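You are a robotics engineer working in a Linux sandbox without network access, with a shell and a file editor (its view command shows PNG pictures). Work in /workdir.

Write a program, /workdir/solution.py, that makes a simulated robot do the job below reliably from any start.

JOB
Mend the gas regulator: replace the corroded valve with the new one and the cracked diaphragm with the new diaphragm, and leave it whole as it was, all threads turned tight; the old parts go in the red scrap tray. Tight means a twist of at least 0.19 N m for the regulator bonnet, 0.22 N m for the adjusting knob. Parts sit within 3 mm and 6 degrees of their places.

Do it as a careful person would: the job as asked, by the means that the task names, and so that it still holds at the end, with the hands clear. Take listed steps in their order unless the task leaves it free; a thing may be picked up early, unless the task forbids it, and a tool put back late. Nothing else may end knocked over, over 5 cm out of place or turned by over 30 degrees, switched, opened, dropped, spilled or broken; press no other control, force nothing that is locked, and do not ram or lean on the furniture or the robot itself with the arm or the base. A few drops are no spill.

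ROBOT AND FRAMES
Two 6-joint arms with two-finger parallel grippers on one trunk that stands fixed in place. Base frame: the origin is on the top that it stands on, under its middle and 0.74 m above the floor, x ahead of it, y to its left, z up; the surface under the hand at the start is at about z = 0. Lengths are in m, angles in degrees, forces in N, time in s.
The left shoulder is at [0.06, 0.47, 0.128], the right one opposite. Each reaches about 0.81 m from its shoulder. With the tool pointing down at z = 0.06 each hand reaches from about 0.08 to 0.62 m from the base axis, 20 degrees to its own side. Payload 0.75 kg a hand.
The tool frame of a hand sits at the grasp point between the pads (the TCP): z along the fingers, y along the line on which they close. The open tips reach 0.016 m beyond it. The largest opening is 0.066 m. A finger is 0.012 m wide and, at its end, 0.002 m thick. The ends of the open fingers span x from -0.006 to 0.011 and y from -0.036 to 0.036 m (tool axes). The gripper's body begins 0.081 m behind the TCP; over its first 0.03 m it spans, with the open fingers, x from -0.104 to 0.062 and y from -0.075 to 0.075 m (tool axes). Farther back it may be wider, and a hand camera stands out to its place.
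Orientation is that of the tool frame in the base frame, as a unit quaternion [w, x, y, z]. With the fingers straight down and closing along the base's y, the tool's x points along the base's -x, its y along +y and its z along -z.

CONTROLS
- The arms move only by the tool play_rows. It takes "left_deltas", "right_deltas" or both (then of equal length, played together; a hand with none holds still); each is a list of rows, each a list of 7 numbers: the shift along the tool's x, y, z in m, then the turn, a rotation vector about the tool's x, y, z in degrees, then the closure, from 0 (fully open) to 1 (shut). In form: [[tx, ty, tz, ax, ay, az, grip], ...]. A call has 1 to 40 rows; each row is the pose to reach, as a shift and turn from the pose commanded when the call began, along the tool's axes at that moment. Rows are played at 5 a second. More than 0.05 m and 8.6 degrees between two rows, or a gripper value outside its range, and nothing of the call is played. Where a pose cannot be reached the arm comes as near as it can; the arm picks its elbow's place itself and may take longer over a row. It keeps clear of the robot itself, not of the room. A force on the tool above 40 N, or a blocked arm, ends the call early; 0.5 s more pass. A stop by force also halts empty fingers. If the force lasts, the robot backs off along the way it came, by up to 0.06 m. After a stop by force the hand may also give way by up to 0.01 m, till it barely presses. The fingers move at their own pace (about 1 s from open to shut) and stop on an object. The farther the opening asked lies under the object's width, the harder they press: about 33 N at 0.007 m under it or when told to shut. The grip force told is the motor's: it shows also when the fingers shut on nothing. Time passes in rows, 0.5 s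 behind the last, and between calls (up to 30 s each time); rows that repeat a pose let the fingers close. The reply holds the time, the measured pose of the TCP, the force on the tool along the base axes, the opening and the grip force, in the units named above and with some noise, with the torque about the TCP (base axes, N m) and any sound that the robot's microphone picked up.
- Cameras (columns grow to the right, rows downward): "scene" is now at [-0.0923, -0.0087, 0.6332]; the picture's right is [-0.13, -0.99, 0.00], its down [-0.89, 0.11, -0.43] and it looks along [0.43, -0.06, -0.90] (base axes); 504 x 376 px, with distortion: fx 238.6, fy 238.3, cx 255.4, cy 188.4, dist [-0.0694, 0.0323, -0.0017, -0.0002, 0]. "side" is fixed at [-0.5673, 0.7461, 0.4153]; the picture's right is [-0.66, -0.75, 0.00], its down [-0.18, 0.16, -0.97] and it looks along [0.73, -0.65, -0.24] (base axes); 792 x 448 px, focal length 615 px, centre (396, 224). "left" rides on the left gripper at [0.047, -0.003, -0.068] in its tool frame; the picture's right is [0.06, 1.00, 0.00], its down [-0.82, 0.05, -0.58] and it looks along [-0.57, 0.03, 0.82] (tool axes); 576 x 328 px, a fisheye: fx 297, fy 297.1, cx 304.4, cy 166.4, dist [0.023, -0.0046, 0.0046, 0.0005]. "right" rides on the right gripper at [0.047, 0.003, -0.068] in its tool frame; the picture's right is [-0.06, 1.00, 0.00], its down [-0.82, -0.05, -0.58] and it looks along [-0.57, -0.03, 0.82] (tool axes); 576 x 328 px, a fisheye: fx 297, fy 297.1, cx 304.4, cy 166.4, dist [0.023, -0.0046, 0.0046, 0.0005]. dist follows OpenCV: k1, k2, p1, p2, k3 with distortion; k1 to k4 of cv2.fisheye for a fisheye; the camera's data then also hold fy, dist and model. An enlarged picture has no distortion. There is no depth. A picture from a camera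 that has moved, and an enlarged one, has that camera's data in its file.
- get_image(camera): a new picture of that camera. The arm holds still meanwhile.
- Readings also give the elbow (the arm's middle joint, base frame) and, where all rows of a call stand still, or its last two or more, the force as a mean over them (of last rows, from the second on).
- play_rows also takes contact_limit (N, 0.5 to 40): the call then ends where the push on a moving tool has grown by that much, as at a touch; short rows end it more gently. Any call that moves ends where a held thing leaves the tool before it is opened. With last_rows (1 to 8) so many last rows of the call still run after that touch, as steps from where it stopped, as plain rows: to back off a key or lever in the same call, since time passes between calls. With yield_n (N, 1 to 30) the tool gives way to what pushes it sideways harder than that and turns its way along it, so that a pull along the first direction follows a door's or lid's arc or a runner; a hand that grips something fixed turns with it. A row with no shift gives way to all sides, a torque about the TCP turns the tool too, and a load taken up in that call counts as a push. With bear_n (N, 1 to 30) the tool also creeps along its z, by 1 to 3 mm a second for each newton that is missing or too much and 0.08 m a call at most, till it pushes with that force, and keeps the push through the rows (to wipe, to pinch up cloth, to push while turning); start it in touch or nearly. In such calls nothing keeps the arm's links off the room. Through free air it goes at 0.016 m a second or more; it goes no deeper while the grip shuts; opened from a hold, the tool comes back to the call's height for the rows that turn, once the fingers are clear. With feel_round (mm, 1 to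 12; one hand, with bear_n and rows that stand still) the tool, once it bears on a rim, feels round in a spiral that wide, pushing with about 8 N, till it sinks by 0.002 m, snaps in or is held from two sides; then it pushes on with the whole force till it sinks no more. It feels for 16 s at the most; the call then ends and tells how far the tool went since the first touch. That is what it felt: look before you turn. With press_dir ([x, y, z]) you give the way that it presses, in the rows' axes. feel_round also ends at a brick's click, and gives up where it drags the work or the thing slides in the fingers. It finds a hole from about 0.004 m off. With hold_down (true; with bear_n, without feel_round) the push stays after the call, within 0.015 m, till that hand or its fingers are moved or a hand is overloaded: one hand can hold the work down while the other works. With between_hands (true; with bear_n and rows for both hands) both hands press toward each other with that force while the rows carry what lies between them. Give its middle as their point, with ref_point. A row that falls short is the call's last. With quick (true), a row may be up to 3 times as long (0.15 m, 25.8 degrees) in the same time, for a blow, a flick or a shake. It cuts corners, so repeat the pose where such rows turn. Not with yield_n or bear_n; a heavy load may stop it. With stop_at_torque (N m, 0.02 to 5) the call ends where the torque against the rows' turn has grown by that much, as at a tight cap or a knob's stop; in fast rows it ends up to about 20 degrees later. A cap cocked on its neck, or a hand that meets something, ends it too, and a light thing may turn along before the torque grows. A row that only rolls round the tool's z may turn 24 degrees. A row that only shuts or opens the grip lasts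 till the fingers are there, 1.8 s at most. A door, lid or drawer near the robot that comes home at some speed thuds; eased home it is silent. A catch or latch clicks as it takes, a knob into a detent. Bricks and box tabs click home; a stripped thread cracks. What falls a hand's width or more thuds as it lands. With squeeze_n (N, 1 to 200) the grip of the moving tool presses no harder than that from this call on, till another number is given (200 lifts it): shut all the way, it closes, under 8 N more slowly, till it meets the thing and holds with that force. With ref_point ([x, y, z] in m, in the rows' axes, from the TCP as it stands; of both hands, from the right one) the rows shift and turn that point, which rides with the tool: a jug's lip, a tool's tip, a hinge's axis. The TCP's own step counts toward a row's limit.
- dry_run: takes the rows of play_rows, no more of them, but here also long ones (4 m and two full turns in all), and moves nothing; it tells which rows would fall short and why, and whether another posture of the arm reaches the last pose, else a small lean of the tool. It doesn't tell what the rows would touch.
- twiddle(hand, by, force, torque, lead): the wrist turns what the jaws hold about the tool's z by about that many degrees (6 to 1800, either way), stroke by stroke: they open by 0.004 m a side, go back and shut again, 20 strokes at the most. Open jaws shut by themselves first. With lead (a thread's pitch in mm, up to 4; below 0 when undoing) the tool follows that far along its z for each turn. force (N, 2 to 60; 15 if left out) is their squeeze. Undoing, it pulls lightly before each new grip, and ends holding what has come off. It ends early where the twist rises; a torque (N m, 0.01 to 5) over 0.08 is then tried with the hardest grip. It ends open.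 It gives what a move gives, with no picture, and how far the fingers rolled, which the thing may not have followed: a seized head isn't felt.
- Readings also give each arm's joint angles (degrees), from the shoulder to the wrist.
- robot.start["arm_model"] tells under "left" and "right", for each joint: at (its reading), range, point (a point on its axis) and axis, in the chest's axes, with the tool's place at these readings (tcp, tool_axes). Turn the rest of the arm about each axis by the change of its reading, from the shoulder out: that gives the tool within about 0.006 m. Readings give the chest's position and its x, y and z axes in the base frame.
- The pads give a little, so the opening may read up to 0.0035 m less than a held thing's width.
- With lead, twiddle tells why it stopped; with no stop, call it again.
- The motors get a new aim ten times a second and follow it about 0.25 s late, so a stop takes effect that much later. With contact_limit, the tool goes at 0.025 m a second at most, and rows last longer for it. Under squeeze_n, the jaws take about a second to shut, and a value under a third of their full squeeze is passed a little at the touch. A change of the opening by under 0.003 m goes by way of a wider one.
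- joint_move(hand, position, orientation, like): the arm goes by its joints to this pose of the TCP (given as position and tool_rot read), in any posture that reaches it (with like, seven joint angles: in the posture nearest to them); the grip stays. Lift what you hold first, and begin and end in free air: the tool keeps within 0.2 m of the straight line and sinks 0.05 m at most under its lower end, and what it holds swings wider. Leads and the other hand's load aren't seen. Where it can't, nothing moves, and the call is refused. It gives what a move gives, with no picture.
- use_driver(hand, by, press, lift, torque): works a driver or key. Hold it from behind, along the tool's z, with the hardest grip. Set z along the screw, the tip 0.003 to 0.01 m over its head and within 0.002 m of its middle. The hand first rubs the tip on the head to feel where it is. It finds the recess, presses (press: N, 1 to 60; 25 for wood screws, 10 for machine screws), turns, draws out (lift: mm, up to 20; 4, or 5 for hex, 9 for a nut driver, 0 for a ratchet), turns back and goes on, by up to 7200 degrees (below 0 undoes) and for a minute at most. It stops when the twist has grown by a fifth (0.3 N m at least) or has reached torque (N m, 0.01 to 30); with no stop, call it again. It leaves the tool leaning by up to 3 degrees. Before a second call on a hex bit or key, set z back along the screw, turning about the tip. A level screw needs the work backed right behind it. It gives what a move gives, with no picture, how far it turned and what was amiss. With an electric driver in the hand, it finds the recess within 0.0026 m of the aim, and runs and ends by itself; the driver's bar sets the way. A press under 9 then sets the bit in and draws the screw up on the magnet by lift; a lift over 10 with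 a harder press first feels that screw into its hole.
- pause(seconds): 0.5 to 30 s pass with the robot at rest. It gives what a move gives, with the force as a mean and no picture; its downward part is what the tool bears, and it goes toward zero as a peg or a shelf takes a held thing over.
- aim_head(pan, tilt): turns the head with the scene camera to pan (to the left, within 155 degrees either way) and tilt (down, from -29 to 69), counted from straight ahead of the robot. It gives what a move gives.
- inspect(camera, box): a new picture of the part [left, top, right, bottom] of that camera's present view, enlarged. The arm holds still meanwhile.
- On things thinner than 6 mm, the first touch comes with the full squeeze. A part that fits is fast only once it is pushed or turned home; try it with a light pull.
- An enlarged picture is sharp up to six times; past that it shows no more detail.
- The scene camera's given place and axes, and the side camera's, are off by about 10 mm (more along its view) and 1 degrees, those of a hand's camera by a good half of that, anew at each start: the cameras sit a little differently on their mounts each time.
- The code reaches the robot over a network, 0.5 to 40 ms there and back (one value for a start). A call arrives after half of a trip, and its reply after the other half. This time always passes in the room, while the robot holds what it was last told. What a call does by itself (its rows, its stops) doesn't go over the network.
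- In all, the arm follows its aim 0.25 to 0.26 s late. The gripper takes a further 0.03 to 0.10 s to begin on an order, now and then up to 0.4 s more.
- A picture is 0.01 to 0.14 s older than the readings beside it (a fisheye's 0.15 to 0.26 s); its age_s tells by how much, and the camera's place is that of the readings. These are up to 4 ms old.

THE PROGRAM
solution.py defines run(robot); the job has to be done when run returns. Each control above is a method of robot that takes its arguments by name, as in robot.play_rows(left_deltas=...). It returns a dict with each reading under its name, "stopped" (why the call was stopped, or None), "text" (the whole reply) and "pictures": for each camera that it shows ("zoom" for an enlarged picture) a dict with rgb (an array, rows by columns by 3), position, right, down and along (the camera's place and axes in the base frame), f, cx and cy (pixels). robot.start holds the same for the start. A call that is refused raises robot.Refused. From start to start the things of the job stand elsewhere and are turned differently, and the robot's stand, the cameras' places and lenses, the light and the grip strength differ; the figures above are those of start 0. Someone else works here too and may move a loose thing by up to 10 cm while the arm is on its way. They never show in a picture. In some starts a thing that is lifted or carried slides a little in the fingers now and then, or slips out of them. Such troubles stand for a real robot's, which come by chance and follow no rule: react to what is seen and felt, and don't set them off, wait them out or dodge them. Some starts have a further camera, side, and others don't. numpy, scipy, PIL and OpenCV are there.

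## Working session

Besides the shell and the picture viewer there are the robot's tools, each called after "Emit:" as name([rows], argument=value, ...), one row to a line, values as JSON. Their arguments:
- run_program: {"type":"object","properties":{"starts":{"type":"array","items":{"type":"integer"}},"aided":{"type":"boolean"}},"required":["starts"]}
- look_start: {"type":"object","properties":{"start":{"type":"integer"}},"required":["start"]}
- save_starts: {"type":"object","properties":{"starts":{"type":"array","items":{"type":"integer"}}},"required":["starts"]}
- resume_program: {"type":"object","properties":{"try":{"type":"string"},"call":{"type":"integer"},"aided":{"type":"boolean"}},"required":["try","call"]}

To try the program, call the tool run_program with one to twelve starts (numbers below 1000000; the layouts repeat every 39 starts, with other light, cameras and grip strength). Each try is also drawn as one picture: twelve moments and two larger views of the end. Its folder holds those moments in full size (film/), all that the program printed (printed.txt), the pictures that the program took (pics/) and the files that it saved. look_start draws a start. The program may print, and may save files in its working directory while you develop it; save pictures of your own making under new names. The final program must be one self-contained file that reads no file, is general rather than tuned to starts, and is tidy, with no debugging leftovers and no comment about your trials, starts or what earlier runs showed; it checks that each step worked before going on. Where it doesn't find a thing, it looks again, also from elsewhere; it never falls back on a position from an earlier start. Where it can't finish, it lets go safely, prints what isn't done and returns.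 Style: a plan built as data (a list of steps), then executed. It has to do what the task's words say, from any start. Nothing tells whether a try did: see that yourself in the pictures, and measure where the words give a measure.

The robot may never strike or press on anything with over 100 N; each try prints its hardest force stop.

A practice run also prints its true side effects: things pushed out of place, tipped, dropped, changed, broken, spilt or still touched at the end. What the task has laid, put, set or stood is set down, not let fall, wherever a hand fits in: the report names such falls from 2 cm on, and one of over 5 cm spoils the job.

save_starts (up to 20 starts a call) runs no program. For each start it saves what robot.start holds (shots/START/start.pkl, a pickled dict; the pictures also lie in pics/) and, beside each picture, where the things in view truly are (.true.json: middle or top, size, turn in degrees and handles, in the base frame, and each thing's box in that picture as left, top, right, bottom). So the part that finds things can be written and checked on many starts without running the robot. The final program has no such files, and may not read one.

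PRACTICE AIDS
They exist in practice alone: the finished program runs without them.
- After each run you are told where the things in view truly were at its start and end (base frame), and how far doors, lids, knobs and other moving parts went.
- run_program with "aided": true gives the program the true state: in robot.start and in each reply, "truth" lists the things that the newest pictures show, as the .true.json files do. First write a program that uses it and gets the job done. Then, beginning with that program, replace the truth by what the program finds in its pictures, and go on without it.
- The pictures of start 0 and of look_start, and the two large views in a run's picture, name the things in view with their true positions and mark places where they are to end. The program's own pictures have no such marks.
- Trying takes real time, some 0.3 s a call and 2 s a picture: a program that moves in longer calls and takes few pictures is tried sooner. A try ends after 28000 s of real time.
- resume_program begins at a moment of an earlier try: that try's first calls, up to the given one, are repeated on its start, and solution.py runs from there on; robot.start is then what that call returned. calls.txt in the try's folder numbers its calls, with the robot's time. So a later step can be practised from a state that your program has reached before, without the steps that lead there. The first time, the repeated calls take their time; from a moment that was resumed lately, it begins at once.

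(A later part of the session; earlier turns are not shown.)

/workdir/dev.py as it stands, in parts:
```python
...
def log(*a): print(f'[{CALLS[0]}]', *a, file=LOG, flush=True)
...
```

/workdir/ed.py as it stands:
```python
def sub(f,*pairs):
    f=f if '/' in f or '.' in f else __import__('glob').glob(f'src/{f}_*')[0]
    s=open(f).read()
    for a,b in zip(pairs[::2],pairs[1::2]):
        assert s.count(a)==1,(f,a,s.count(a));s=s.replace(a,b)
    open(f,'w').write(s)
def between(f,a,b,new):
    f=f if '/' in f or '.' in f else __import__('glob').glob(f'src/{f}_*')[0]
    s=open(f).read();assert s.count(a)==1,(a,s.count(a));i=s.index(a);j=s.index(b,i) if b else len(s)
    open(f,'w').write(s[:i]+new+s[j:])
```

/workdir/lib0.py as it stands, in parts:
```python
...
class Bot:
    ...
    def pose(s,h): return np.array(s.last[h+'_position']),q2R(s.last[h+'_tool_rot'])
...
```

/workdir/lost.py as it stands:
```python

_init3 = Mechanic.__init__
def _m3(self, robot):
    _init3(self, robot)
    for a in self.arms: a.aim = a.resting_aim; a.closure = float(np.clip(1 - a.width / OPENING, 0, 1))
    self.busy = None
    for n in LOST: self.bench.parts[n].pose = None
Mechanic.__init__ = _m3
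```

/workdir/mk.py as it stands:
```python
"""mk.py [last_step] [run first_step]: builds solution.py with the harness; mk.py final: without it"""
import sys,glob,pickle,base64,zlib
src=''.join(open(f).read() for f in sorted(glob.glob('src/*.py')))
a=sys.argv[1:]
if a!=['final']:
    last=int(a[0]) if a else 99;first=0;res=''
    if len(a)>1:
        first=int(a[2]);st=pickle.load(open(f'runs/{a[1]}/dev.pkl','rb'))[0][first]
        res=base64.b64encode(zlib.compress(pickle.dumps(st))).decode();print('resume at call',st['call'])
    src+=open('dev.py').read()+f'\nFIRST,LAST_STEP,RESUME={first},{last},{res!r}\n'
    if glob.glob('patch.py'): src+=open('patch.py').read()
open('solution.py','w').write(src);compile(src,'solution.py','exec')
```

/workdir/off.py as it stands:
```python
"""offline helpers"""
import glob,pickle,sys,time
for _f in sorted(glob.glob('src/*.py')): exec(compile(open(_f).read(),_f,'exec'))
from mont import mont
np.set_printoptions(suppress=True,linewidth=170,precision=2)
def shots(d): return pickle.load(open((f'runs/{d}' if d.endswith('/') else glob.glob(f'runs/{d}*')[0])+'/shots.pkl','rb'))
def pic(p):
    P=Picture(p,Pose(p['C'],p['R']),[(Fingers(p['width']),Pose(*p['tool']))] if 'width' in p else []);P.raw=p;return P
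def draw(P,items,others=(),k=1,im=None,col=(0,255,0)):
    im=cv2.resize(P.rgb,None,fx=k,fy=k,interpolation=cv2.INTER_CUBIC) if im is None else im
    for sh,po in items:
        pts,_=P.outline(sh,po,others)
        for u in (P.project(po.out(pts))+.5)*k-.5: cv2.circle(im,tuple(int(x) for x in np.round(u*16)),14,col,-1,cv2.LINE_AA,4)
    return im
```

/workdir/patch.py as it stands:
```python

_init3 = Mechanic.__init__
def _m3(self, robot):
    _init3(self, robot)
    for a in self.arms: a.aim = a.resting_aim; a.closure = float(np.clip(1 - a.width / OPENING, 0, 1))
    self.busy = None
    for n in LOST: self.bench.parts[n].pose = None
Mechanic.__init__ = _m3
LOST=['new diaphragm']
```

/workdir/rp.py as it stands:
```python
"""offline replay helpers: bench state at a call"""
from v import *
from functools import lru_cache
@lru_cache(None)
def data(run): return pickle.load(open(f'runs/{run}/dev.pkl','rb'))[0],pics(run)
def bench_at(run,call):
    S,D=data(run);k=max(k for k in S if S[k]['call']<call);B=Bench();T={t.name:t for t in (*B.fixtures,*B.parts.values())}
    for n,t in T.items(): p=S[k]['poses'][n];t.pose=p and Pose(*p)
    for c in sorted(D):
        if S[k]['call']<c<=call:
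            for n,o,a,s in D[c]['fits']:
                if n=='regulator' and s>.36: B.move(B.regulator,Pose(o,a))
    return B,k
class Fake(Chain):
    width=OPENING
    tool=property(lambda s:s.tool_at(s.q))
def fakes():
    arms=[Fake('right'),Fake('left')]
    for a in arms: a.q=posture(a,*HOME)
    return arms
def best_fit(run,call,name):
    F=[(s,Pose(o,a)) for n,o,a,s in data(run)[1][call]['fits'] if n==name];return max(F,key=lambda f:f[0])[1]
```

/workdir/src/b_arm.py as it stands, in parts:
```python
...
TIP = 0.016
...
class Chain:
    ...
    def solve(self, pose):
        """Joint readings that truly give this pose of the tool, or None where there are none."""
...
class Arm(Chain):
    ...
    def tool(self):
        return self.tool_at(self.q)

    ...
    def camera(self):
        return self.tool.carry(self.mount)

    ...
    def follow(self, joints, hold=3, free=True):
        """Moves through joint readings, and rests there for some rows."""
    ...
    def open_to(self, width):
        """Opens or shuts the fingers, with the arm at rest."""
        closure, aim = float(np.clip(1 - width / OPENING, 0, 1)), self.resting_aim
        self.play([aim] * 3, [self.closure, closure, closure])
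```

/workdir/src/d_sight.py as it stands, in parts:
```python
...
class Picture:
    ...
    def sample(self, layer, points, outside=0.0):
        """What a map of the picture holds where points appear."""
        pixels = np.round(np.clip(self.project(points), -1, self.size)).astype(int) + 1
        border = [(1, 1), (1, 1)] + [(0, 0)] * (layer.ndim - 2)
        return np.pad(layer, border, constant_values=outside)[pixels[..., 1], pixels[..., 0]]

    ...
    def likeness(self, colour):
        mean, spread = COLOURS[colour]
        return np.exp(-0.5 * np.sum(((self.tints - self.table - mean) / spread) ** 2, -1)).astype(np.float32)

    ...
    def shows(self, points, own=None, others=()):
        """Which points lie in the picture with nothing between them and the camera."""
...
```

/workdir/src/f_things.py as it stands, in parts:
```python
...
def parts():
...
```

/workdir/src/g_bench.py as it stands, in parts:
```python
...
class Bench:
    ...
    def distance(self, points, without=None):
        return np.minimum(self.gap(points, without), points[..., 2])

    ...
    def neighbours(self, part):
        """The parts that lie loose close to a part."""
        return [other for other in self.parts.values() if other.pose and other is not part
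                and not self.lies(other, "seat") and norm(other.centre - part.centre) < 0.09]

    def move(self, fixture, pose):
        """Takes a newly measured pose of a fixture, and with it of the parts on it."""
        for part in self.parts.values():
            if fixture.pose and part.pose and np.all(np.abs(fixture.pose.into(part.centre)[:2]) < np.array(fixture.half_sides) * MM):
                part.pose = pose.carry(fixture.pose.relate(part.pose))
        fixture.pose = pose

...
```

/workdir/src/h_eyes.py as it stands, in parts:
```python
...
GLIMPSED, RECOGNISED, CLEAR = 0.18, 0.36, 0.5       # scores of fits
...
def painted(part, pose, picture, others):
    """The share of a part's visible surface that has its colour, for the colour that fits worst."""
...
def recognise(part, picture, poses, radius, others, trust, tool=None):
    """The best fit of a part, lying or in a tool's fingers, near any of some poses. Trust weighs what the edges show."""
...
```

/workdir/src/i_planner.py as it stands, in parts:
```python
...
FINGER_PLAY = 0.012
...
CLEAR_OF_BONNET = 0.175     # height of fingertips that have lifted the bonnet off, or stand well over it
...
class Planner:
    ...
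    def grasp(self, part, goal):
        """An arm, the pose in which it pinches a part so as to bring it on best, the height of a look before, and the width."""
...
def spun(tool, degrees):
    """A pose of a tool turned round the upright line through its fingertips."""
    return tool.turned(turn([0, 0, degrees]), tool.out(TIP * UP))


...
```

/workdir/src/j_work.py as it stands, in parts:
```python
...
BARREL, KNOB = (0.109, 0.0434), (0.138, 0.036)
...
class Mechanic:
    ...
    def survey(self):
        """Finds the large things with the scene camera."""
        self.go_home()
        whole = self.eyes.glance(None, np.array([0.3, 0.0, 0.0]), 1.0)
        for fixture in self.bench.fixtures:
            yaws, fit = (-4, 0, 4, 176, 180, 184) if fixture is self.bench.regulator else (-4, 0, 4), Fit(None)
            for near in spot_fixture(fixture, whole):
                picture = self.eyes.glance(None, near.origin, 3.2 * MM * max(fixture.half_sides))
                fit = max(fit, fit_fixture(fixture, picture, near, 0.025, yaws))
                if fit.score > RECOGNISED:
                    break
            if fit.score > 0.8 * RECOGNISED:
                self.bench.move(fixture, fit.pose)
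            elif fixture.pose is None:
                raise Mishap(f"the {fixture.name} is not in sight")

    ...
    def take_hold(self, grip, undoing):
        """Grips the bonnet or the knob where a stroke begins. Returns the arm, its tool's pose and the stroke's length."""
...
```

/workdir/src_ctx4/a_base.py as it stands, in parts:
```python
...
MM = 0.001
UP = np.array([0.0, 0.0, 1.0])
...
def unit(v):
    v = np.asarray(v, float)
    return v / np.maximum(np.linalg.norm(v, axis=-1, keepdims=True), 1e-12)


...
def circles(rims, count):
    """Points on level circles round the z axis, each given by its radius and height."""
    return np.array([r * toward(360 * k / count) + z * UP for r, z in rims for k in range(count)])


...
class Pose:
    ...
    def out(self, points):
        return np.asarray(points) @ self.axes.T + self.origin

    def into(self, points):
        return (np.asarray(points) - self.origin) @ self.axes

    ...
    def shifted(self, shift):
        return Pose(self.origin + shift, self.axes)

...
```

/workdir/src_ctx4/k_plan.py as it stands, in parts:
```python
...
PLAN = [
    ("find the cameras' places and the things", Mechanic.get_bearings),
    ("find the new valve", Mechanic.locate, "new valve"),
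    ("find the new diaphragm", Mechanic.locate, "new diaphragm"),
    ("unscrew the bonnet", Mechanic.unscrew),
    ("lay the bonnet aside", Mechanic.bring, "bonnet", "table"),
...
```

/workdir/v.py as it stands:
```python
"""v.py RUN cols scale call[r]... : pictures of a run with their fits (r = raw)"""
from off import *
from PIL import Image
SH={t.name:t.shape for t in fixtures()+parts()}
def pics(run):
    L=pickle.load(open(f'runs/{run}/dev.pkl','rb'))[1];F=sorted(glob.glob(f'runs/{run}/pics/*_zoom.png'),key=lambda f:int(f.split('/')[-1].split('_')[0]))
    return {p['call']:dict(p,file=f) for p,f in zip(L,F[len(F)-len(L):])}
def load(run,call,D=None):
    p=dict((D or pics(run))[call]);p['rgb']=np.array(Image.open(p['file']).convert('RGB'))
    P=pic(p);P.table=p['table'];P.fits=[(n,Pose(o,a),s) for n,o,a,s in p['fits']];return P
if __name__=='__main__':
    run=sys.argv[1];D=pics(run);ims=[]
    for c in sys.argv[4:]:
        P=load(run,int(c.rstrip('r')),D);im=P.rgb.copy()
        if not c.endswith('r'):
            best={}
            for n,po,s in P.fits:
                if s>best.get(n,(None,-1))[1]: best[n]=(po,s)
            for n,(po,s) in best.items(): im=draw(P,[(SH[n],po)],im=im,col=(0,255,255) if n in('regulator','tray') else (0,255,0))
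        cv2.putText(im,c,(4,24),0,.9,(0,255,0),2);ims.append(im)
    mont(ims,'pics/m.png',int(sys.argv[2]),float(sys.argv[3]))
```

```bash
cd /workdir && grep -v -E "nudge|creep|fit (tray|board|leaflet|regulator)" runs/025_start16/log.txt | cut -c1-190 | head -50
```

```text
[398] STEP 11 fit the new diaphragm  real 0s cpu 1s
[410]       r n19 at [298.2 -43.1  88.2] err [ 0.3 -0.6  0.6] q5 -32 F [0.3 0.5 1.9] Tz -0.01 w 65.9
[411]    see new diaphragm n34 0.71 [282.8  16.7  18.6] tilt 179.8@-82  TRUE [0.28, 0.019, 0.01] t180
[412]       r n19 at [ 330.  -420.   249.5] err [ 0.  -0.  -0.5] q5 -2 F [2.4 1.  1.4] Tz 0.07 w 65.9
[413]      open 66 -> 65.9 at [329.3 419.5 245.9] Tz 0.03
[414]       l n19 at [155.   43.7 140.5] err [-9.   1.   2.1] q5 -14 F [-0.5  4.  -1.1] Tz 0.06 w 65.9
[415]    see new valve n47 0.66 [167.2  -7.7  57.8] tilt 0.3@86  TRUE [0.164, -0.004, 0.069] t0
[415]   grasp new diaphragm left [293.   21.   29.4] yaw -157 lean 55 rise 13 w 46 cpu 0.6
[416]      open 58 -> 58.0 at [154.8  44.  140.9] Tz -0.01
[417]       l n19 at [292.1  23.9  38.7] err [-0.8  2.9 -4.1] q5 -123 F [-0.5 -0.4  0.6] Tz -0.02 w 58.0
[418]    see new diaphragm n1 0.70 [284.2  15.7  19.5] tilt 179.9@127  TRUE [0.28, 0.019, 0.01] t180
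[422]      open 0 -> 44.3 at [294.   20.4  29.4] Tz 0.05
[426]    see new diaphragm n1 0.62 [282.4  16.   31.8] tilt 179.7@112 inhand [ 1.1 -0.1 15.8] slant 124.9 TRUE [0.278, 0.019, 0.022] t180
[427]       l n29 at [308.5  16.5  73.9] err [-1.1 -0.8  5.8] q5 2 F [ 0.9 -0.1  1.3] Tz -0.03 w 44.3
[428]    see new diaphragm n1 0.60 [307.9  17.3  57.9] tilt 125.3@121 inhand [ 1.1 -0.  16. ] slant 124.7 TRUE [0.301, 0.027, 0.052] t126
[434]      open 58 -> 58.0 at [308.4  17.2  36.8] Tz 0.06
[435]       l n4 at [307.6  16.9  63.5] err [-0.8 -0.4 -5. ] q5 1 F [-0.2  0.6 -2.5] Tz 0.06 w 58.0
[436]    see new diaphragm n1 0.06 [319.5  20.9  20.2] tilt 126.8@119  TRUE [0.288, 0.028, 0.014] t128
[436]    see new diaphragm n34 0.60 [289.4  17.   19.6] tilt 127.9@76  TRUE [0.288, 0.028, 0.014] t128
[436]   grasp new diaphragm left [295.   25.   29.2] yaw -98 lean 55 rise 31 w 46 cpu 0.3
[437]       l n20 at [295.6  23.2  64.4] err [ 0.5 -1.8  4.2] q5 -104 F [ 0.1 -0.4  2.7] Tz -0.03 w 58.0
[438]    see new diaphragm n1 0.00 [289.9  17.1  20. ] tilt 128.6@76  TRUE [0.288, 0.028, 0.014] t128
[438]    see new diaphragm n34 0.12 [261.1  25.3  19.7] tilt 128.7@-0  TRUE [0.288, 0.028, 0.014] t128
[438]   MISHAP the new diaphragm is not where it was
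[439]      open 58 -> 58.0 at [295.4  23.3  63.6] Tz -0.01
[440]       l n25 at [333.  424.9 251. ] err [3.  4.9 1. ] q5 -0 F [ 3.8 -1.5  2.1] Tz -0.02 w 58.0
[441]       r n21 at [256.9 -21.5  88.9] err [-2.3 -1.3  1.3] q5 3 F [0.1 1.2 0.4] Tz 0.08 w 65.9
[442]    see new diaphragm n34 0.66 [289.   17.8  19.3] tilt 127.8@76  TRUE [0.288, 0.028, 0.014] t128
[443]       r n5 at [135.5 -52.1 145. ] err [ 1.3  1.5 -4.6] q5 17 F [ 1.2  4.6 -0.4] Tz 0.07 w 65.9
[444]    see new valve n47 0.68 [167.   -6.6  57.1] tilt 0.3@151  TRUE [0.164, -0.004, 0.069] t0
[444]   grasp new diaphragm left [294.6  25.8  28.9] yaw -97 lean 55 rise 31 w 46 cpu 0.3
[445]       r n19 at [ 330.4 -419.4  252.3] err [0.4 0.6 2.3] q5 -3 F [2.6 1.1 1.9] Tz -0.06 w 65.9
[446]       l n25 at [288.8  25.   59.8] err [-5.8 -0.8  0.1] q5 -103 F [-2.5  3.   1.1] Tz -0.05 w 58.0
[447]    see new diaphragm n1 0.05 [289.7  15.6  21.4] tilt 126.7@76  TRUE [0.288, 0.028, 0.014] t128
[447]    see new diaphragm n34 0.16 [261.9  21.4  20. ] tilt 129.1@-2  TRUE [0.288, 0.028, 0.014] t128
[447]   MISHAP the new diaphragm is not where it was
[448]      open 58 -> 58.0 at [288.9  24.7  59.8] Tz -0.05
[449]       l n5 at [288.3  24.7  81.5] err [-0.6 -0.  -3.3] q5 -99 F [ 0.   1.1 -2.9] Tz 0.01 w 58.0
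[450]      open 66 -> 65.9 at [288.7  24.5  82.2] Tz -0.01
[451]       l n14 at [331.9  50.5  83.7] err [ 0.9 -1.2  7.2] q5 -93 F [ 0.8 -0.2  0.7] Tz -0.06 w 65.9
[452]    see new diaphragm n34 0.66 [290.1  17.6  20.1] tilt 127.8@76  TRUE [0.288, 0.028, 0.014] t128
[453]       l n5 at [204.1  20.9 129.9] err [-4.5 -0.1 -7.5] q5 -79 F [ 0.3 -1.2 -1.7] Tz -0.02 w 65.9
[454]    see new valve n47 0.69 [167.3  -8.1  57.7] tilt 0.1@-4  TRUE [0.164, -0.004, 0.069] t0
[454]   grasp new diaphragm left [295.7  25.5  29.8] yaw -98 lean 55 rise 31 w 46 cpu 0.2
[455]      open 58 -> 58.0 at [203.5  21.  131. ] Tz -0.06
[456]       l n13 at [299.6  24.8  65.8] err [ 3.9 -0.7  5. ] q5 -103 F [ 1.6 -1.7  1.2] Tz -0.01 w 58.0
[457]    see new diaphragm n1 0.00 [290.   17.2  20.2] tilt 128.7@76  TRUE [0.288, 0.028, 0.014] t128
[457]    see new diaphragm n34 0.13 [267.1  23.6  20.8] tilt 129.0@-1  TRUE [0.288, 0.028, 0.014] t128
[457]   MISHAP the new diaphragm is not where it was
[458]      open 58 -> 58.0 at [299.5  24.9  65.3] Tz -0.03
```

```bash
cd /workdir && python3 v.py 025_start16 4 0.75 436r 438r 442r 447r
```

```text
(no output)
```

View /workdir/pics/m.png

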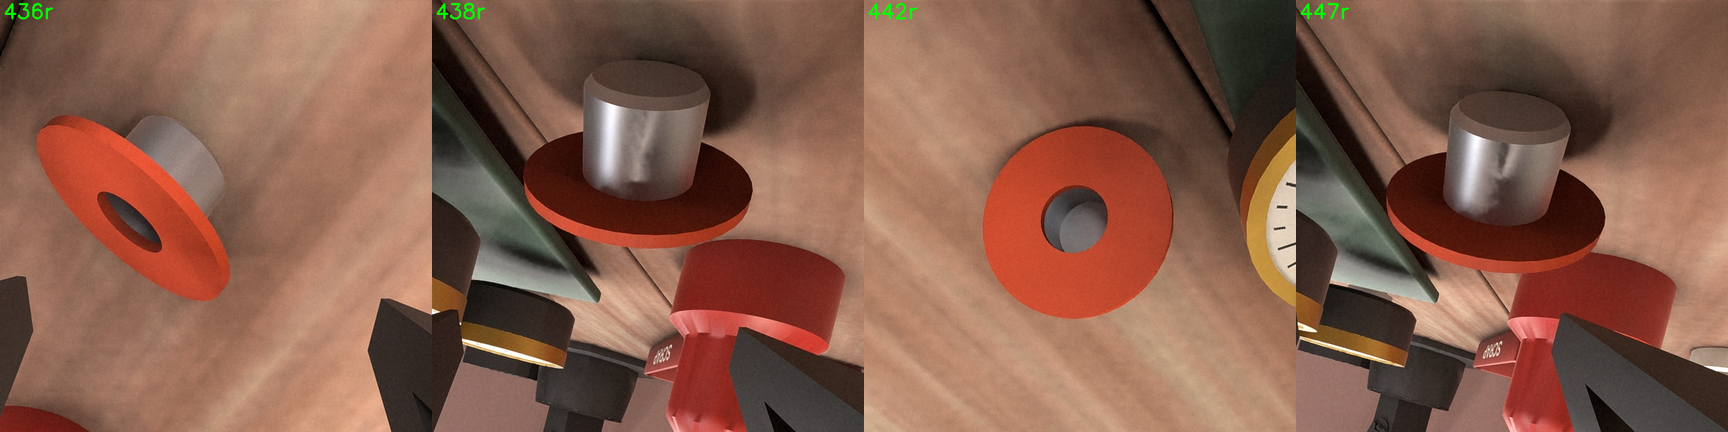

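```bash
cd /workdir && python3 - <<'EOF'
from ed import *
between('h','def painted(part, pose, picture, others):','def recognise(part','''def painted(part, pose, picture, others):
    """The share of a part's visible surface that has its colour, for the colour that fits worst.

    Faces that look down lie in shadow, and polished steel mirrors the table unless it looks up."""
    shares = []
    for colour, rims in part.paint:
        points = circles(np.array(rims) * MM, 12)
        facing, upward = (part.shape.distance(points + 1.5 * MM * way) / (1.5 * MM)
                          for way in (unit(pose.into(picture.camera.origin) - points), pose.axes[2]))
        points = pose.out(points[(facing > 0.27) & (upward > (0.8 if colour == "steel" else -0.35))])
        points = points[picture.shows(points, (part.shape, pose), others)]
        if len(points) >= 5:
            shares.append(np.mean(picture.sample(picture.likeness(colour), points) > 0.08))
    return min(shares, default=0.5)


''')
EOF
sed -n '/^def painted/,/^def recognise_lying/p' src/h_eyes.py | head -24; cat t27.py | head -40
```

```text
def painted(part, pose, picture, others):
    """The share of a part's visible surface that has its colour, for the colour that fits worst.

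    Faces that look down lie in shadow, and polished steel mirrors the table unless it looks up."""
    shares = []
    for colour, rims in part.paint:
        points = circles(np.array(rims) * MM, 12)
        facing, upward = (part.shape.distance(points + 1.5 * MM * way) / (1.5 * MM)
                          for way in (unit(pose.into(picture.camera.origin) - points), pose.axes[2]))
        points = pose.out(points[(facing > 0.27) & (upward > (0.8 if colour == "steel" else -0.35))])
        points = points[picture.shows(points, (part.shape, pose), others)]
        if len(points) >= 5:
            shares.append(np.mean(picture.sample(picture.likeness(colour), points) > 0.08))
    return min(shares, default=0.5)


def recognise(part, picture, poses, radius, others, trust, tool=None):
    """The best fit of a part, lying or in a tool's fingers, near any of some poses. Trust weighs what the edges show."""
    doubt, frame = ((4, 1.5, 4, 4, 12, 4), tool.axes) if tool else ((5, 5, 2, 8, 8, 8), None)

    def weighed(fits):
        return max((Fit(fit.pose, fit.score * trust(fit.pose) / part.sharpness) for fit in fits), default=Fit(None))

    def best(poses, radius, level):
"""replay resting looks with all resting poses; compare with truth"""
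from rp import *
from multiprocessing import Pool
def one(d):
    run=d[5:];S,D=data(run);out=[];inhand=set();seen={}
    for l in open(d+'/log.txt'):
        if 'inhand' in l: inhand.add(int(l[1:l.index(']')]))
    for c,p in D.items():
        for name in {f[0] for f in p['fits']}-{'regulator','tray','board','leaflet'}:
            if c in inhand: continue
            sc=max(f[3] for f in p['fits'] if f[0]==name);old=best_fit(run,c,name);B,k=bench_at(run,c);part=B.parts[name]
            tr=[t for t in p['truth'] or [] if t['name'].endswith(name.split()[-1]) and (' ' not in name or t['name']==name)]
            near=lambda po:bool(tr) and norm(po.out(part.shape.middle)[:2]-tr[0]['centre'][:2])<.012 and (abs(po.tilt-tr[0]['tilt'])<15 or name in('spring','ring') and abs(180-po.tilt-tr[0]['tilt'])<15)
            seen[name]=seen.get(name,0)+1
            if near(old) and sc>.5 and (c+len(name))%7 or not near(old) and sc<.25 or name=='bonnet' and seen[name]>3: continue
            P=load(run,c,D);part.pose=old;floor=part.floor(old);floor=0 if abs(floor)<.006 else floor
            f=max(recognise_lying(part,P,[old],.012,B),recognise_lying(part,P,resting_poses(part,part.centre,floor),.025,B))
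            out.append((run,c,name,near(old),bool(f.pose) and near(f.pose),sc,f.score,f.pose.tilt if f.pose else -1,tr[0]['tilt'] if tr else -1))
    return out
R=sum(Pool(2).map(one,sorted(glob.glob('runs/02[13]_start*'))),[]);pickle.dump(R,open('/tmp/t27.pkl','wb'))
for n in sorted({r[2] for r in R}):
    print(n,'true',np.sort([x[6] for x in R if x[2]==n and x[4]])[:6].round(2),sum(x[2]==n and x[4] for x in R),'false',np.sort([x[6] for x in R if x[2]==n and not x[4]])[::-1][:6].round(2))
for x in R:
    if x[4] and x[6]<.4 or not x[4] and (x[6]>.33 or x[3]): print(x[0][:3],x[0][9:],*x[1:5],np.round(x[5:],2))
```

```bash
cd /workdir && python3 mk.py 12 024_start16 11 && sed -i "s/runs\/02\[13\]_start\*/runs\/02[134]_start*/" t27.py && (nohup python3 t27.py > /tmp/t27.out 2>&1 &)
```

```text
resume at call 398
```

Emit:
resume_program(try="024_start16", call=727, aided=true)

```text
start 16: the program ran to its end; ended at 1354 s after 110 calls; force stops 0; side effects: none; picture: runs/026_start16/film.png
truly, at the start (base frame, m): regulator body middle [0.172, -0.005, 0.036], turned -99.0 degrees; new valve middle [0.305, 0.011, 0.011], turned 146.0 degrees; new diaphragm middle [0.245, 0.272, 0.019], turned -100.0 degrees; regulator bonnet middle [0.164, -0.004, 0.093], turned -99.0 degrees; adjusting knob middle [0.164, -0.004, 0.133], turned -99.0 degrees; scrap tray top [0.278, -0.267, 0.004], turned -117.0 degrees; red scrap tray middle [0.278, -0.267, 0.014], turned -117.0 degrees; service board middle [0.273, 0.293, 0.005], turned -75.0 degrees; regulator leaflet middle [0.548, -0.04, 0.133], turned -91.0 degrees
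truly, at the end (base frame, m): regulator body middle [0.172, -0.005, 0.036], turned -99.0 degrees; new valve middle [0.164, -0.004, 0.069], turned 143.0 degrees; new diaphragm middle [0.164, -0.004, 0.076], turned -166.0 degrees; slip ring middle [0.378, -0.167, 0.006], turned -145.0 degrees; pressure spring middle [0.076, -0.137, 0.019], turned -89.0 degrees; spring button middle [0.152, -0.153, 0.008], turned -93.0 degrees; regulator bonnet middle [0.302, -0.077, 0.035], turned 31.0 degrees; adjusting knob middle [0.302, -0.077, 0.075], turned 31.0 degrees; corroded valve middle [0.29, -0.299, 0.015], turned -132.0 degrees; cracked diaphragm middle [0.273, -0.23, 0.014], turned -104.0 degrees; scrap tray top [0.278, -0.267, 0.004], turned -117.0 degrees; red scrap tray middle [0.278, -0.267, 0.014], turned -117.0 degrees; service board middle [0.273, 0.293, 0.005], turned -75.0 degrees; regulator leaflet middle [0.548, -0.04, 0.133], turned -91.0 degrees
```

```bash
cd /workdir && grep -v -E "nudge|creep|fit (tray|board|leaflet|regulator)|  [lr] n[0-9]+ at|open " runs/026_start16/log.txt | cut -c1-170 | head -50; cp lost.py patch.py; echo "LOST=['new diaphragm']" >> patch.py; python3 mk.py 16 024_start6 11; tail -1 runs/024_start6/calls.txt
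```

```text
[398] STEP 11 fit the new diaphragm  real 0s cpu 0s
[411]    see new diaphragm n34 0.71 [282.7  16.7  18.6] tilt 179.9@-90  TRUE [0.28, 0.019, 0.01] t180
[415]    see new valve n47 0.67 [167.2  -7.6  57.8] tilt 0.3@94  TRUE [0.164, -0.004, 0.069] t0
[415]   grasp new diaphragm left [292.2  22.2  29.4] yaw -150 lean 55 rise 13 w 46 cpu 0.5
[418]    see new diaphragm n1 0.70 [284.2  15.8  19.2] tilt 179.9@100  TRUE [0.28, 0.019, 0.01] t180
[426]    see new diaphragm n1 0.64 [282.3  16.1  32.1] tilt 179.4@106 inhand [ 1.4 -0.1 15.1] slant 124.8 TRUE [0.279, 0.02, 0.023] t180
[428]    see new diaphragm n1 0.50 [307.8  18.6  54.7] tilt 128.5@121 inhand [ 1.5 -0.1 17.1] slant 127.9 TRUE [0.301, 0.028, 0.049] t129
[435]    see new diaphragm n1 0.06 [321.9  21.2  19.3] tilt 129.4@121  TRUE [0.291, 0.026, 0.014] t128
[435]    see new diaphragm n34 0.61 [293.6  14.9  19.6] tilt 128.0@84  TRUE [0.291, 0.026, 0.014] t128
[435]   grasp new diaphragm left [298.   23.6  29.2] yaw -90 lean 55 rise 31 w 46 cpu 0.3
[437]    see new diaphragm n1 0.60 [294.   14.8  20.1] tilt 128.7@84  TRUE [0.291, 0.026, 0.014] t128
[458]    see new diaphragm n1 0.68 [291.9  15.4  50.5] tilt 129.6@82 inhand [ 1.6 -0.1 13.2] slant 76.5 TRUE [0.289, 0.026, 0.044] t129
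[460]    see new diaphragm n1 0.65 [305.9  31.   46. ] tilt 34.9@-123 inhand [ 1.6 -0.1 13.3] slant 76.3 TRUE [0.3, 0.031, 0.053] t34
[471]    see new diaphragm n1 0.16 [309.1  35.2  13.5] tilt 31.3@-117  TRUE [0.306, 0.037, 0.01] t0
[471]    see new diaphragm n34 0.77 [309.6  32.6   0.2] tilt 0.3@-129  TRUE [0.306, 0.037, 0.01] t0
[471]   grasp new diaphragm left [313.   33.9  25.2] yaw 21 lean 0 rise 22 w 22 cpu 1.8
[474]    see new diaphragm n1 0.76 [309.4  33.2   0. ] tilt 0.2@-29  TRUE [0.306, 0.037, 0.01] t0
[488]    see new diaphragm n1 0.68 [308.8  33.8  22.2] tilt 0.4@-11 inhand [ 4.1 -0.  25.6] slant 1.0 TRUE [0.306, 0.038, 0.032] t0
[490]    see new diaphragm n1 0.63 [166.1  -9.2  94.1] tilt 0.5@113 inhand [ 4.1 -0.  25.6] slant 0.9 TRUE [0.163, -0.005, 0.104] t1
[505]    see new diaphragm n1 0.58 [167.7  -7.6  65.8] tilt 0.7@-160 inhand [ 4.  -0.  25.7] slant 0.9 TRUE [0.164, -0.004, 0.076] t1
[508]    see new diaphragm n1 0.70 [167.4  -7.6  65.3] tilt 0.2@-30  TRUE [0.164, -0.004, 0.076] t0
[508] END real 245s
resume at call 505
537 938.1 s play_rows
```

```bash
cd /workdir && cat > t32.py <<'EOF'
from rp import *
run='024_start6';B,k=bench_at(run,506);P=Planner(B,fakes());d=B.parts['new diaphragm']
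print(P.grasp(d,'seat'),[(o.name,round(o.pose.tilt),bool(P.grasp(o,'table'))) for o in B.neighbours(d)])
EOF
python3 t32.py; grep -n -E "INJECT|see (bonnet|new dia)" runs/024_start6/log.txt | cut -c1-170 | head; cat /tmp/t27.out
```

```text
None [('bonnet', 101, True)]
47:[85]    see new diaphragm n34 0.71 [141.3 149.5  -1.1] tilt 0.5@-75  TRUE [0.139, 0.148, 0.01] t0
53:[89]    see bonnet n1 0.53 [236.4 -14.9  58. ] tilt 0.5@84  TRUE [0.234, -0.019, 0.093] t0
111:[148]    see bonnet n1 0.60 [236.4 -14.7 124.1] tilt 0.6@-16 inhand [ 0.5  0.3 67. ] slant 0.2 TRUE [0.234, -0.019, 0.159] t1
113:[149]   INJECT carry bonnet row 7 of 18
120:[154]    see bonnet n34 0.00 [170.4 -57.1  33.1] tilt 99.2@-167  TRUE [0.126, 0.143, 0.028] t101
124:[159]    see bonnet n34 0.13 [ 388.9 -245.1   40.2] tilt 98.4@15  TRUE [0.126, 0.143, 0.028] t101
131:[173]    see bonnet n34 0.13 [ 434.4 -244.8   37.5] tilt 97.8@-180  TRUE [0.126, 0.143, 0.028] t101
133:[176]    see bonnet n34 0.14 [ 456.3 -248.4   38.2] tilt 99.0@-179  TRUE [0.126, 0.143, 0.028] t101
140:[190]    see bonnet n34 0.17 [ 456.6 -244.2   37.9] tilt 99.1@180  TRUE [0.126, 0.143, 0.028] t101
143:[193]    see bonnet n34 0.14 [166.8 145.7  51.6] tilt 97.7@180  TRUE [0.126, 0.143, 0.028] t101
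```

```bash
cd /workdir && for i in $(seq 56); do pgrep -f t27.py >/dev/null || break; sleep 10; done; cat /tmp/t27.out
```

```text
bonnet true [0.46 0.47 0.51 0.53 0.53 0.54] 19 false [0.59 0.12]
button true [0.3  0.32 0.32 0.33 0.37 0.37] 81 false [0.62 0.56 0.55 0.51 0.51 0.49]
corroded valve true [0.47 0.47 0.48 0.48 0.48 0.48] 26 false [0.27 0.  ]
cracked diaphragm true [0.46 0.5  0.51 0.54 0.57 0.57] 18 false [0.36 0.07 0.  ]
new diaphragm true [0.57 0.58 0.58 0.6  0.62 0.62] 41 false []
new valve true [0.11 0.34 0.35 0.38 0.59 0.61] 13 false [0.35 0.31 0.3 ]
ring true [0.58 0.61 0.62 0.66 0.66 0.67] 19 false [0.29 0.26 0.03 0.  ]
spring true [0.05 0.1  0.13 0.14 0.14 0.15] 77 false [0.34 0.32 0.3  0.16 0.08 0.02]
023 0 200 button False False [ 0.43  0.43 58.14 -1.  ]
023 0 204 spring True True [ 0.13  0.14 10.11  0.  ]
023 0 224 spring True True [0.36 0.36 1.36 0.  ]
023 0 239 spring True True [0.27 0.37 2.12 0.  ]
023 0 272 spring True True [0.29 0.3  4.04 0.  ]
023 0 281 spring True False [ 0.19  0.08 14.86  0.  ]
023 0 315 spring True True [0.34 0.4  2.06 0.  ]
023 0 318 spring True True [0.36 0.37 1.28 0.  ]
023 0 348 spring True True [0.28 0.29 0.77 0.  ]
023 0 350 spring True True [0.29 0.33 4.19 0.  ]
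023 0 386 spring True True [0.4  0.4  1.27 0.  ]
023 13 220 button False False [ 0.25  0.36 45.84  1.  ]
023 13 249 spring True True [0.15 0.1  1.62 0.  ]
023 13 268 spring True True [0.35 0.35 1.26 0.  ]
023 13 290 spring True True [ 0.15  0.15 13.89  0.  ]
023 13 310 spring True True [ 0.21  0.2  12.63  0.  ]
023 13 325 spring True True [ 0.07  0.15 14.44  0.  ]
023 13 351 spring True True [ 0.09  0.13 13.96  0.  ]
023 13 353 spring True True [ 0.06  0.05 12.79  0.  ]
023 13 385 spring True True [0.13 0.14 1.96 0.  ]
023 14 450 spring True True [ 0.36  0.35 89.95 91.  ]
023 15 853 button False False [  0.48   0.48   0.33 180.  ]
023 16 219 spring False False [ 0.39  0.34 15.23  0.  ]
023 16 365 new valve True True [ 0.3   0.34 85.09 90.  ]
023 6 239 bonnet False False [  0.58   0.59 101.7  101.  ]
023 7 272 cracked diaphragm False False [  0.44   0.36 123.9    0.  ]
023 8 580 button True True [  0.4   0.4 178.7 180. ]
024 1 205 spring True True [ 0.26  0.25 93.56 90.  ]
024 1 209 spring True True [ 0.37  0.36 90.39 90.  ]
024 12 484 button False False [ 0.41  0.49  1.11 -1.  ]
024 12 534 button True True [ 0.37  0.37 89.56 90.  ]
024 12 540 button True True [ 0.4   0.4  90.05 90.  ]
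024 12 559 button True True [ 0.3   0.38 89.37 90.  ]
024 12 562 button True True [ 0.39  0.39 90.73 90.  ]
024 12 575 button True True [ 0.39  0.39 90.02 90.  ]
024 12 594 button True True [ 0.32  0.39 89.29 90.  ]
024 12 597 button True True [ 0.15  0.33 89.87 90.  ]
024 12 611 button True True [ 0.37  0.37 89.97 90.  ]
024 12 677 button True True [ 0.32  0.39 89.27 90.  ]
024 12 680 button True True [ 0.13  0.3  89.91 90.  ]
024 12 694 button True True [ 0.37  0.37 90.   90.  ]
024 12 763 button True True [ 0.14  0.32 89.96 90.  ]
024 12 777 button True True [ 0.37  0.37 90.05 90.  ]
024 12 831 button False False [ 0.5   0.55 31.39 -1.  ]
024 12 834 button False False [ 0.29  0.51 37.81 -1.  ]
024 12 838 button False False [ 0.55  0.56 21.94 -1.  ]
024 12 845 button False False [ 0.51  0.51 12.46 -1.  ]
024 12 848 button False False [  0.57   0.62 175.84  -1.  ]
024 12 957 button True True [ 0.37  0.37 89.91 90.  ]
024 12 959 button True True [ 0.32  0.32 90.   90.  ]
024 12 1012 spring True True [ 0.34  0.34 88.05 90.  ]
024 12 1015 spring True True [ 0.36  0.36 92.75 90.  ]
024 12 1030 spring True True [ 0.43  0.4  86.63 90.  ]
024 12 1033 spring True True [ 0.37  0.38 90.59 90.  ]
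024 12 1062 spring True True [ 0.34  0.35 90.32 90.  ]
024 12 1067 spring True False [ 0.    0.02 13.04 90.  ]
024 12 1100 spring True True [ 0.33  0.33 94.53 90.  ]
024 14 412 new valve True True [ 0.31  0.35 12.79  0.  ]
024 14 520 spring True True [ 0.32  0.35 91.68 90.  ]
024 15 637 button True True [ 0.39  0.39 90.01 90.  ]
024 16 354 new valve True True [0.01 0.11 1.52 0.  ]
024 2 365 new valve False False [ 0.35  0.35 83.8  89.  ]
024 2 385 new valve True True [ 0.42  0.38 88.99 89.  ]
024 6 248 button False False [ 0.32  0.38 51.54 -1.  ]
024 6 264 button False False [ 0.34  0.34 14.66 -1.  ]
```

```bash
cd /workdir && cat st.py | head -40; python3 st.py 024
```

```text
"""st.py RUN : statistics over the logs of a batch"""
import sys,glob,re,numpy as np,collections
np.set_printoptions(suppress=True,linewidth=190,precision=2)
S=collections.defaultdict(list)
for d in sorted(glob.glob(f'runs/{sys.argv[1]}_start*'),key=lambda d:int(d.split('start')[1])):
    s=d.split('start')[1];L=open(d+'/log.txt').read().split('\n');best={};step=0;tz={}
    for l in L:
        m=re.match(r'\[(\d+)\] STEP (\d+)',l)
        if m: step=int(m[2])
        m=re.match(r'\[(\d+)\] +(see|fit) ([a-z ]+?)( n\d+)? (\d\.\d\d) ',l)
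        if m:
            k=(m[3]+(' held' if 'inhand' in l else ' scene' if m[2]=='fit' and step<3 else ''),m[1]);best[k]=max(best.get(k,0),float(m[5]))
        m=re.search(r'Tz (-?\d\.\d\d) w',l)
        if m and step in(16,17): tz[step]=max(tz.get(step,0),float(m[1]))
    for (n,c),v in best.items(): S[n].append((v,f'{s}:{c}'))
    F=[np.array(re.search(r'F \[(.*?)\]',l)[1].split(),float) for l in L if ' F [' in l]
    print(s,'twist',tz,'maxF',np.abs(F).max(0),L[-2])
for n,v in sorted(S.items()):
    v.sort();print(f'{n:26} n{len(v)} med {v[len(v)//2][0]}',v[:3])
0 twist {16: 0.53, 17: 0.71} maxF [ 4.4  8.  10.2] [836] END real 2229s
1 twist {} maxF [4.3 7.4 5.1] [347] END real 1244s
2 twist {16: 0.54, 17: 0.54} maxF [ 4.3 10.9  7.6] [873] END real 2282s
3 twist {16: 0.46, 17: 0.44} maxF [4.9 9.  9. ] [758] END real 1983s
6 twist {} maxF [5.5 7.3 9. ] [535] END real 1673s
8 twist {16: 0.47, 17: 0.42} maxF [ 5.3 10.1 10. ] [859] END real 2257s
12 twist {} maxF [6.1 7.8 7.7] [1111] END real 3108s
13 twist {16: 0.59, 17: 0.48} maxF [ 6.7 10.  10.3] [805] END real 2103s
14 twist {16: 0.45, 17: 0.42} maxF [6.3 8.2 9. ] [957] END real 2394s
15 twist {16: 0.53, 17: 0.44} maxF [7.7 9.4 9. ] [998] END real 2474s
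16 twist {} maxF [5.1 6.  9.3] [724] END real 2001s
17 twist {16: 0.56, 17: 0.47} maxF [4.5 8.8 9.7] [777] END real 2122s
board                      n28 med 0.78 [(0.68, '6:255'), (0.68, '6:272'), (0.69, '6:164')]
board scene                n33 med 0.76 [(0.68, '6:61'), (0.68, '6:76'), (0.69, '6:56')]
bonnet                     n87 med 0.56 [(0, '14:163'), (0, '6:154'), (0.13, '6:159')]
bonnet held                n58 med 0.56 [(0.46, '12:135'), (0.47, '14:713'), (0.48, '0:151')]
button                     n159 med 0.4 [(0.02, '12:626'), (0.02, '12:737'), (0.02, '12:792')]
button held                n58 med 0.6 [(0.4, '15:222'), (0.42, '12:864'), (0.47, '12:886')]
corroded valve             n32 med 0.55 [(0.47, '12:279'), (0.48, '0:311'), (0.48, '13:286')]
corroded valve held        n21 med 0.54 [(0.39, '13:300'), (0.46, '12:291'), (0.47, '8:308')]
cracked diaphragm          n32 med 0.64 [(0.13, '2:855'), (0.51, '13:254'), (0.51, '15:294')]
cracked diaphragm held     n22 med 0.61 [(0.46, '15:310'), (0.51, '0:296'), (0.51, '13:271')]
leaflet                    n28 med 0.76 [(0.72, '14:174'), (0.72, '14:191'), (0.74, '8:385')]
leaflet scene              n33 med 0.75 [(0.66, '17:57'), (0.66, '17:62'), (0.72, '14:61')]
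new diaphragm              n69 med 0.69 [(0.12, '8:393'), (0.12, '8:408'), (0.13, '16:419')]
new diaphragm held         n57 med 0.65 [(0.47, '13:357'), (0.48, '8:462'), (0.5, '15:461')]
new valve                  n57 med 0.64 [(0, '0:341'), (0.01, '0:337'), (0.01, '16:354')]
new valve held             n42 med 0.62 [(0.53, '8:354'), (0.55, '13:328'), (0.55, '15:396')]
regulator                  n444 med 0.65 [(0.32, '14:363'), (0.36, '2:640'), (0.37, '2:859')]
regulator scene            n49 med 0.36 [(0.09, '15:56'), (0.09, '15:65'), (0.09, '15:84')]
ring                       n72 med 0.67 [(0, '13:411'), (0.02, '1:297'), (0.03, '1:309')]
ring held                  n49 med 0.69 [(0.51, '13:444'), (0.6, '15:283'), (0.63, '13:242')]
spring                     n86 med 0.51 [(0, '12:1036'), (0, '12:1059'), (0, '12:1067')]
spring held                n59 med 0.53 [(0.34, '15:581'), (0.36, '15:562'), (0.38, '15:543')]
tray                       n49 med 0.42 [(0.29, '8:310'), (0.31, '13:302'), (0.31, '16:319')]
tray scene                 n33 med 0.49 [(0.36, '2:55'), (0.39, '2:75'), (0.4, '12:60')]
```

```bash
cd /workdir && for d in runs/024_start* runs/021_start*; do echo -n "$(basename $d): "; awk '/STEP 1 /{exit} /fit (regulator|tray)/{printf "%s %s | ", $3, $4}' $d/log.txt; echo; done | cut -c1-150; grep -h "see spring n1 " runs/021*/log.txt | awk '{print $5}' | sort -n | head -12 | tr '\n' ' '
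```

```text
024_start0: regulator 0.39 | tray 0.47 | 
024_start1: regulator 0.38 | tray 0.51 | 
024_start12: regulator 0.38 | tray 0.41 | 
024_start13: regulator 0.38 | tray 0.47 | 
024_start14: regulator 0.36 | regulator 0.21 | regulator 0.11 | regulator 0.21 | regulator 0.19 | tray 0.50 | 
024_start15: regulator 0.32 | regulator 0.20 | regulator 0.09 | regulator 0.19 | regulator 0.18 | tray 0.43 | 
024_start16: regulator 0.36 | tray 0.51 | 
024_start17: regulator 0.40 | tray 0.41 | 
024_start2: regulator 0.37 | tray 0.36 | 
024_start3: regulator 0.36 | tray 0.52 | 
024_start6: regulator 0.37 | tray 0.50 | 
024_start8: regulator 0.37 | tray 0.50 | 
021_start1: regulator 0.38 | tray 0.50 | 
021_start10: regulator 0.39 | tray 0.42 | 
021_start13: regulator 0.38 | tray 0.47 | 
021_start15: regulator 0.32 | tray 0.39 | 
021_start18: regulator 0.40 | tray 0.48 | 
021_start19: regulator 0.35 | tray 0.62 | 
021_start2: regulator 0.37 | tray 0.46 | 
021_start3: regulator 0.36 | tray 0.48 | 
021_start4: regulator 0.39 | tray 0.48 | 
021_start5: regulator 0.38 | tray 0.47 | 
021_start7: regulator 0.35 | tray 0.43 | 
021_start9: regulator 0.39 | tray 0.42 | 
0.45 0.46 0.46 0.47 0.47 0.47 0.47 0.47 0.48 0.48 0.49 0.49 
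```

```bash
cd /workdir && python3 - <<'EOF'
from ed import *
sub('j','if fit.score > 0.8 * RECOGNISED:','if fit.score > 0.7 * RECOGNISED:')
EOF
grep -m1 "fit leaflet" runs/024_start3/log.txt; python3 v.py 024_start3 1 1.6 $(grep -m1 "fit leaflet" runs/024_start3/log.txt | sed 's/\[\([0-9]*\)\].*/\1/')r; awk '/STEP 16/{f=1} /STEP 18/{f=0} f' runs/024_start3/log.txt | grep -o -E "Tz -?[0-9.]+|open [0-9]+|STEP 1[67]" | tr '\n' ' ' | sed 's/Tz //g' | cut -c1-1800
```

```text
[57]    fit leaflet 0.77 [440.5  72.3  -0. ] yaw -94.6
STEP 16 open 55 0.00 -0.08 open 0 0.01 0.11 0.09 0.13 0.11 0.09 0.09 0.10 0.08 0.11 0.12 0.13 0.12 0.11 0.09 0.09 0.06 open 55 -0.01 -0.05 open 0 0.04 0.07 0.11 0.08 0.06 0.10 0.10 0.07 0.13 0.09 0.11 0.10 0.09 0.14 0.08 0.10 0.08 open 55 0.04 -0.04 open 0 0.02 0.10 0.11 0.12 0.07 0.05 0.12 0.10 0.13 0.09 0.07 0.11 0.14 0.11 0.14 0.14 0.12 0.11 0.14 0.12 0.10 0.11 0.07 0.12 0.13 0.09 0.12 0.07 0.08 0.06 0.12 0.10 0.09 0.12 0.09 0.09 0.07 0.13 0.10 0.13 0.09 0.07 0.09 0.07 0.11 0.11 0.11 0.08 0.09 open 55 -0.02 -0.04 open 0 -0.05 0.11 0.13 0.09 0.10 0.13 0.08 0.10 0.08 0.11 0.05 0.11 0.14 0.09 0.10 0.09 0.08 0.12 0.09 0.11 0.11 0.09 0.08 0.10 0.10 0.07 0.09 0.14 0.22 0.23 0.25 0.34 0.29 0.33 0.32 0.29 0.33 0.38 0.33 0.36 0.42 0.40 0.42 0.43 0.46 open 55 -0.01 0.01 STEP 17 open 48 0.02 -0.04 open 0 -0.06 0.16 0.41 0.44 open 48 -0.06 -0.04 
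```

View /workdir/pics/m.png

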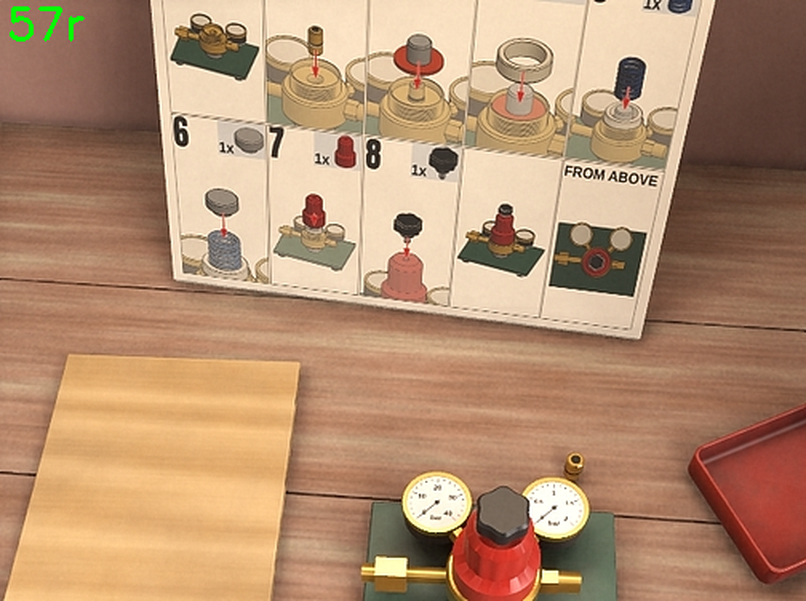

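```bash
cd /workdir && cat > twist.py <<'EOF'

def _breakaway(m):
    arm, pose, span = m.take_hold(KNOB, True); T = []
    for a in np.arange(1, 45, 1.0):
        arm.follow([arm.solve(spun(pose, a))], 1, free=False); T.append(arm.torque[2])
    log('BREAKAWAY', np.round(T, 2).tolist()); arm.open_to(KNOB[1] + FINGER_PLAY)
    arm.move(arm.tool.shifted((CLEAR_OF_BONNET - arm.tool.out(TIP * UP)[2]) * UP))
PLAN.insert(20, ('breakaway', _breakaway))
EOF
cp twist.py patch.py && python3 mk.py
```

```text
(no output)
```

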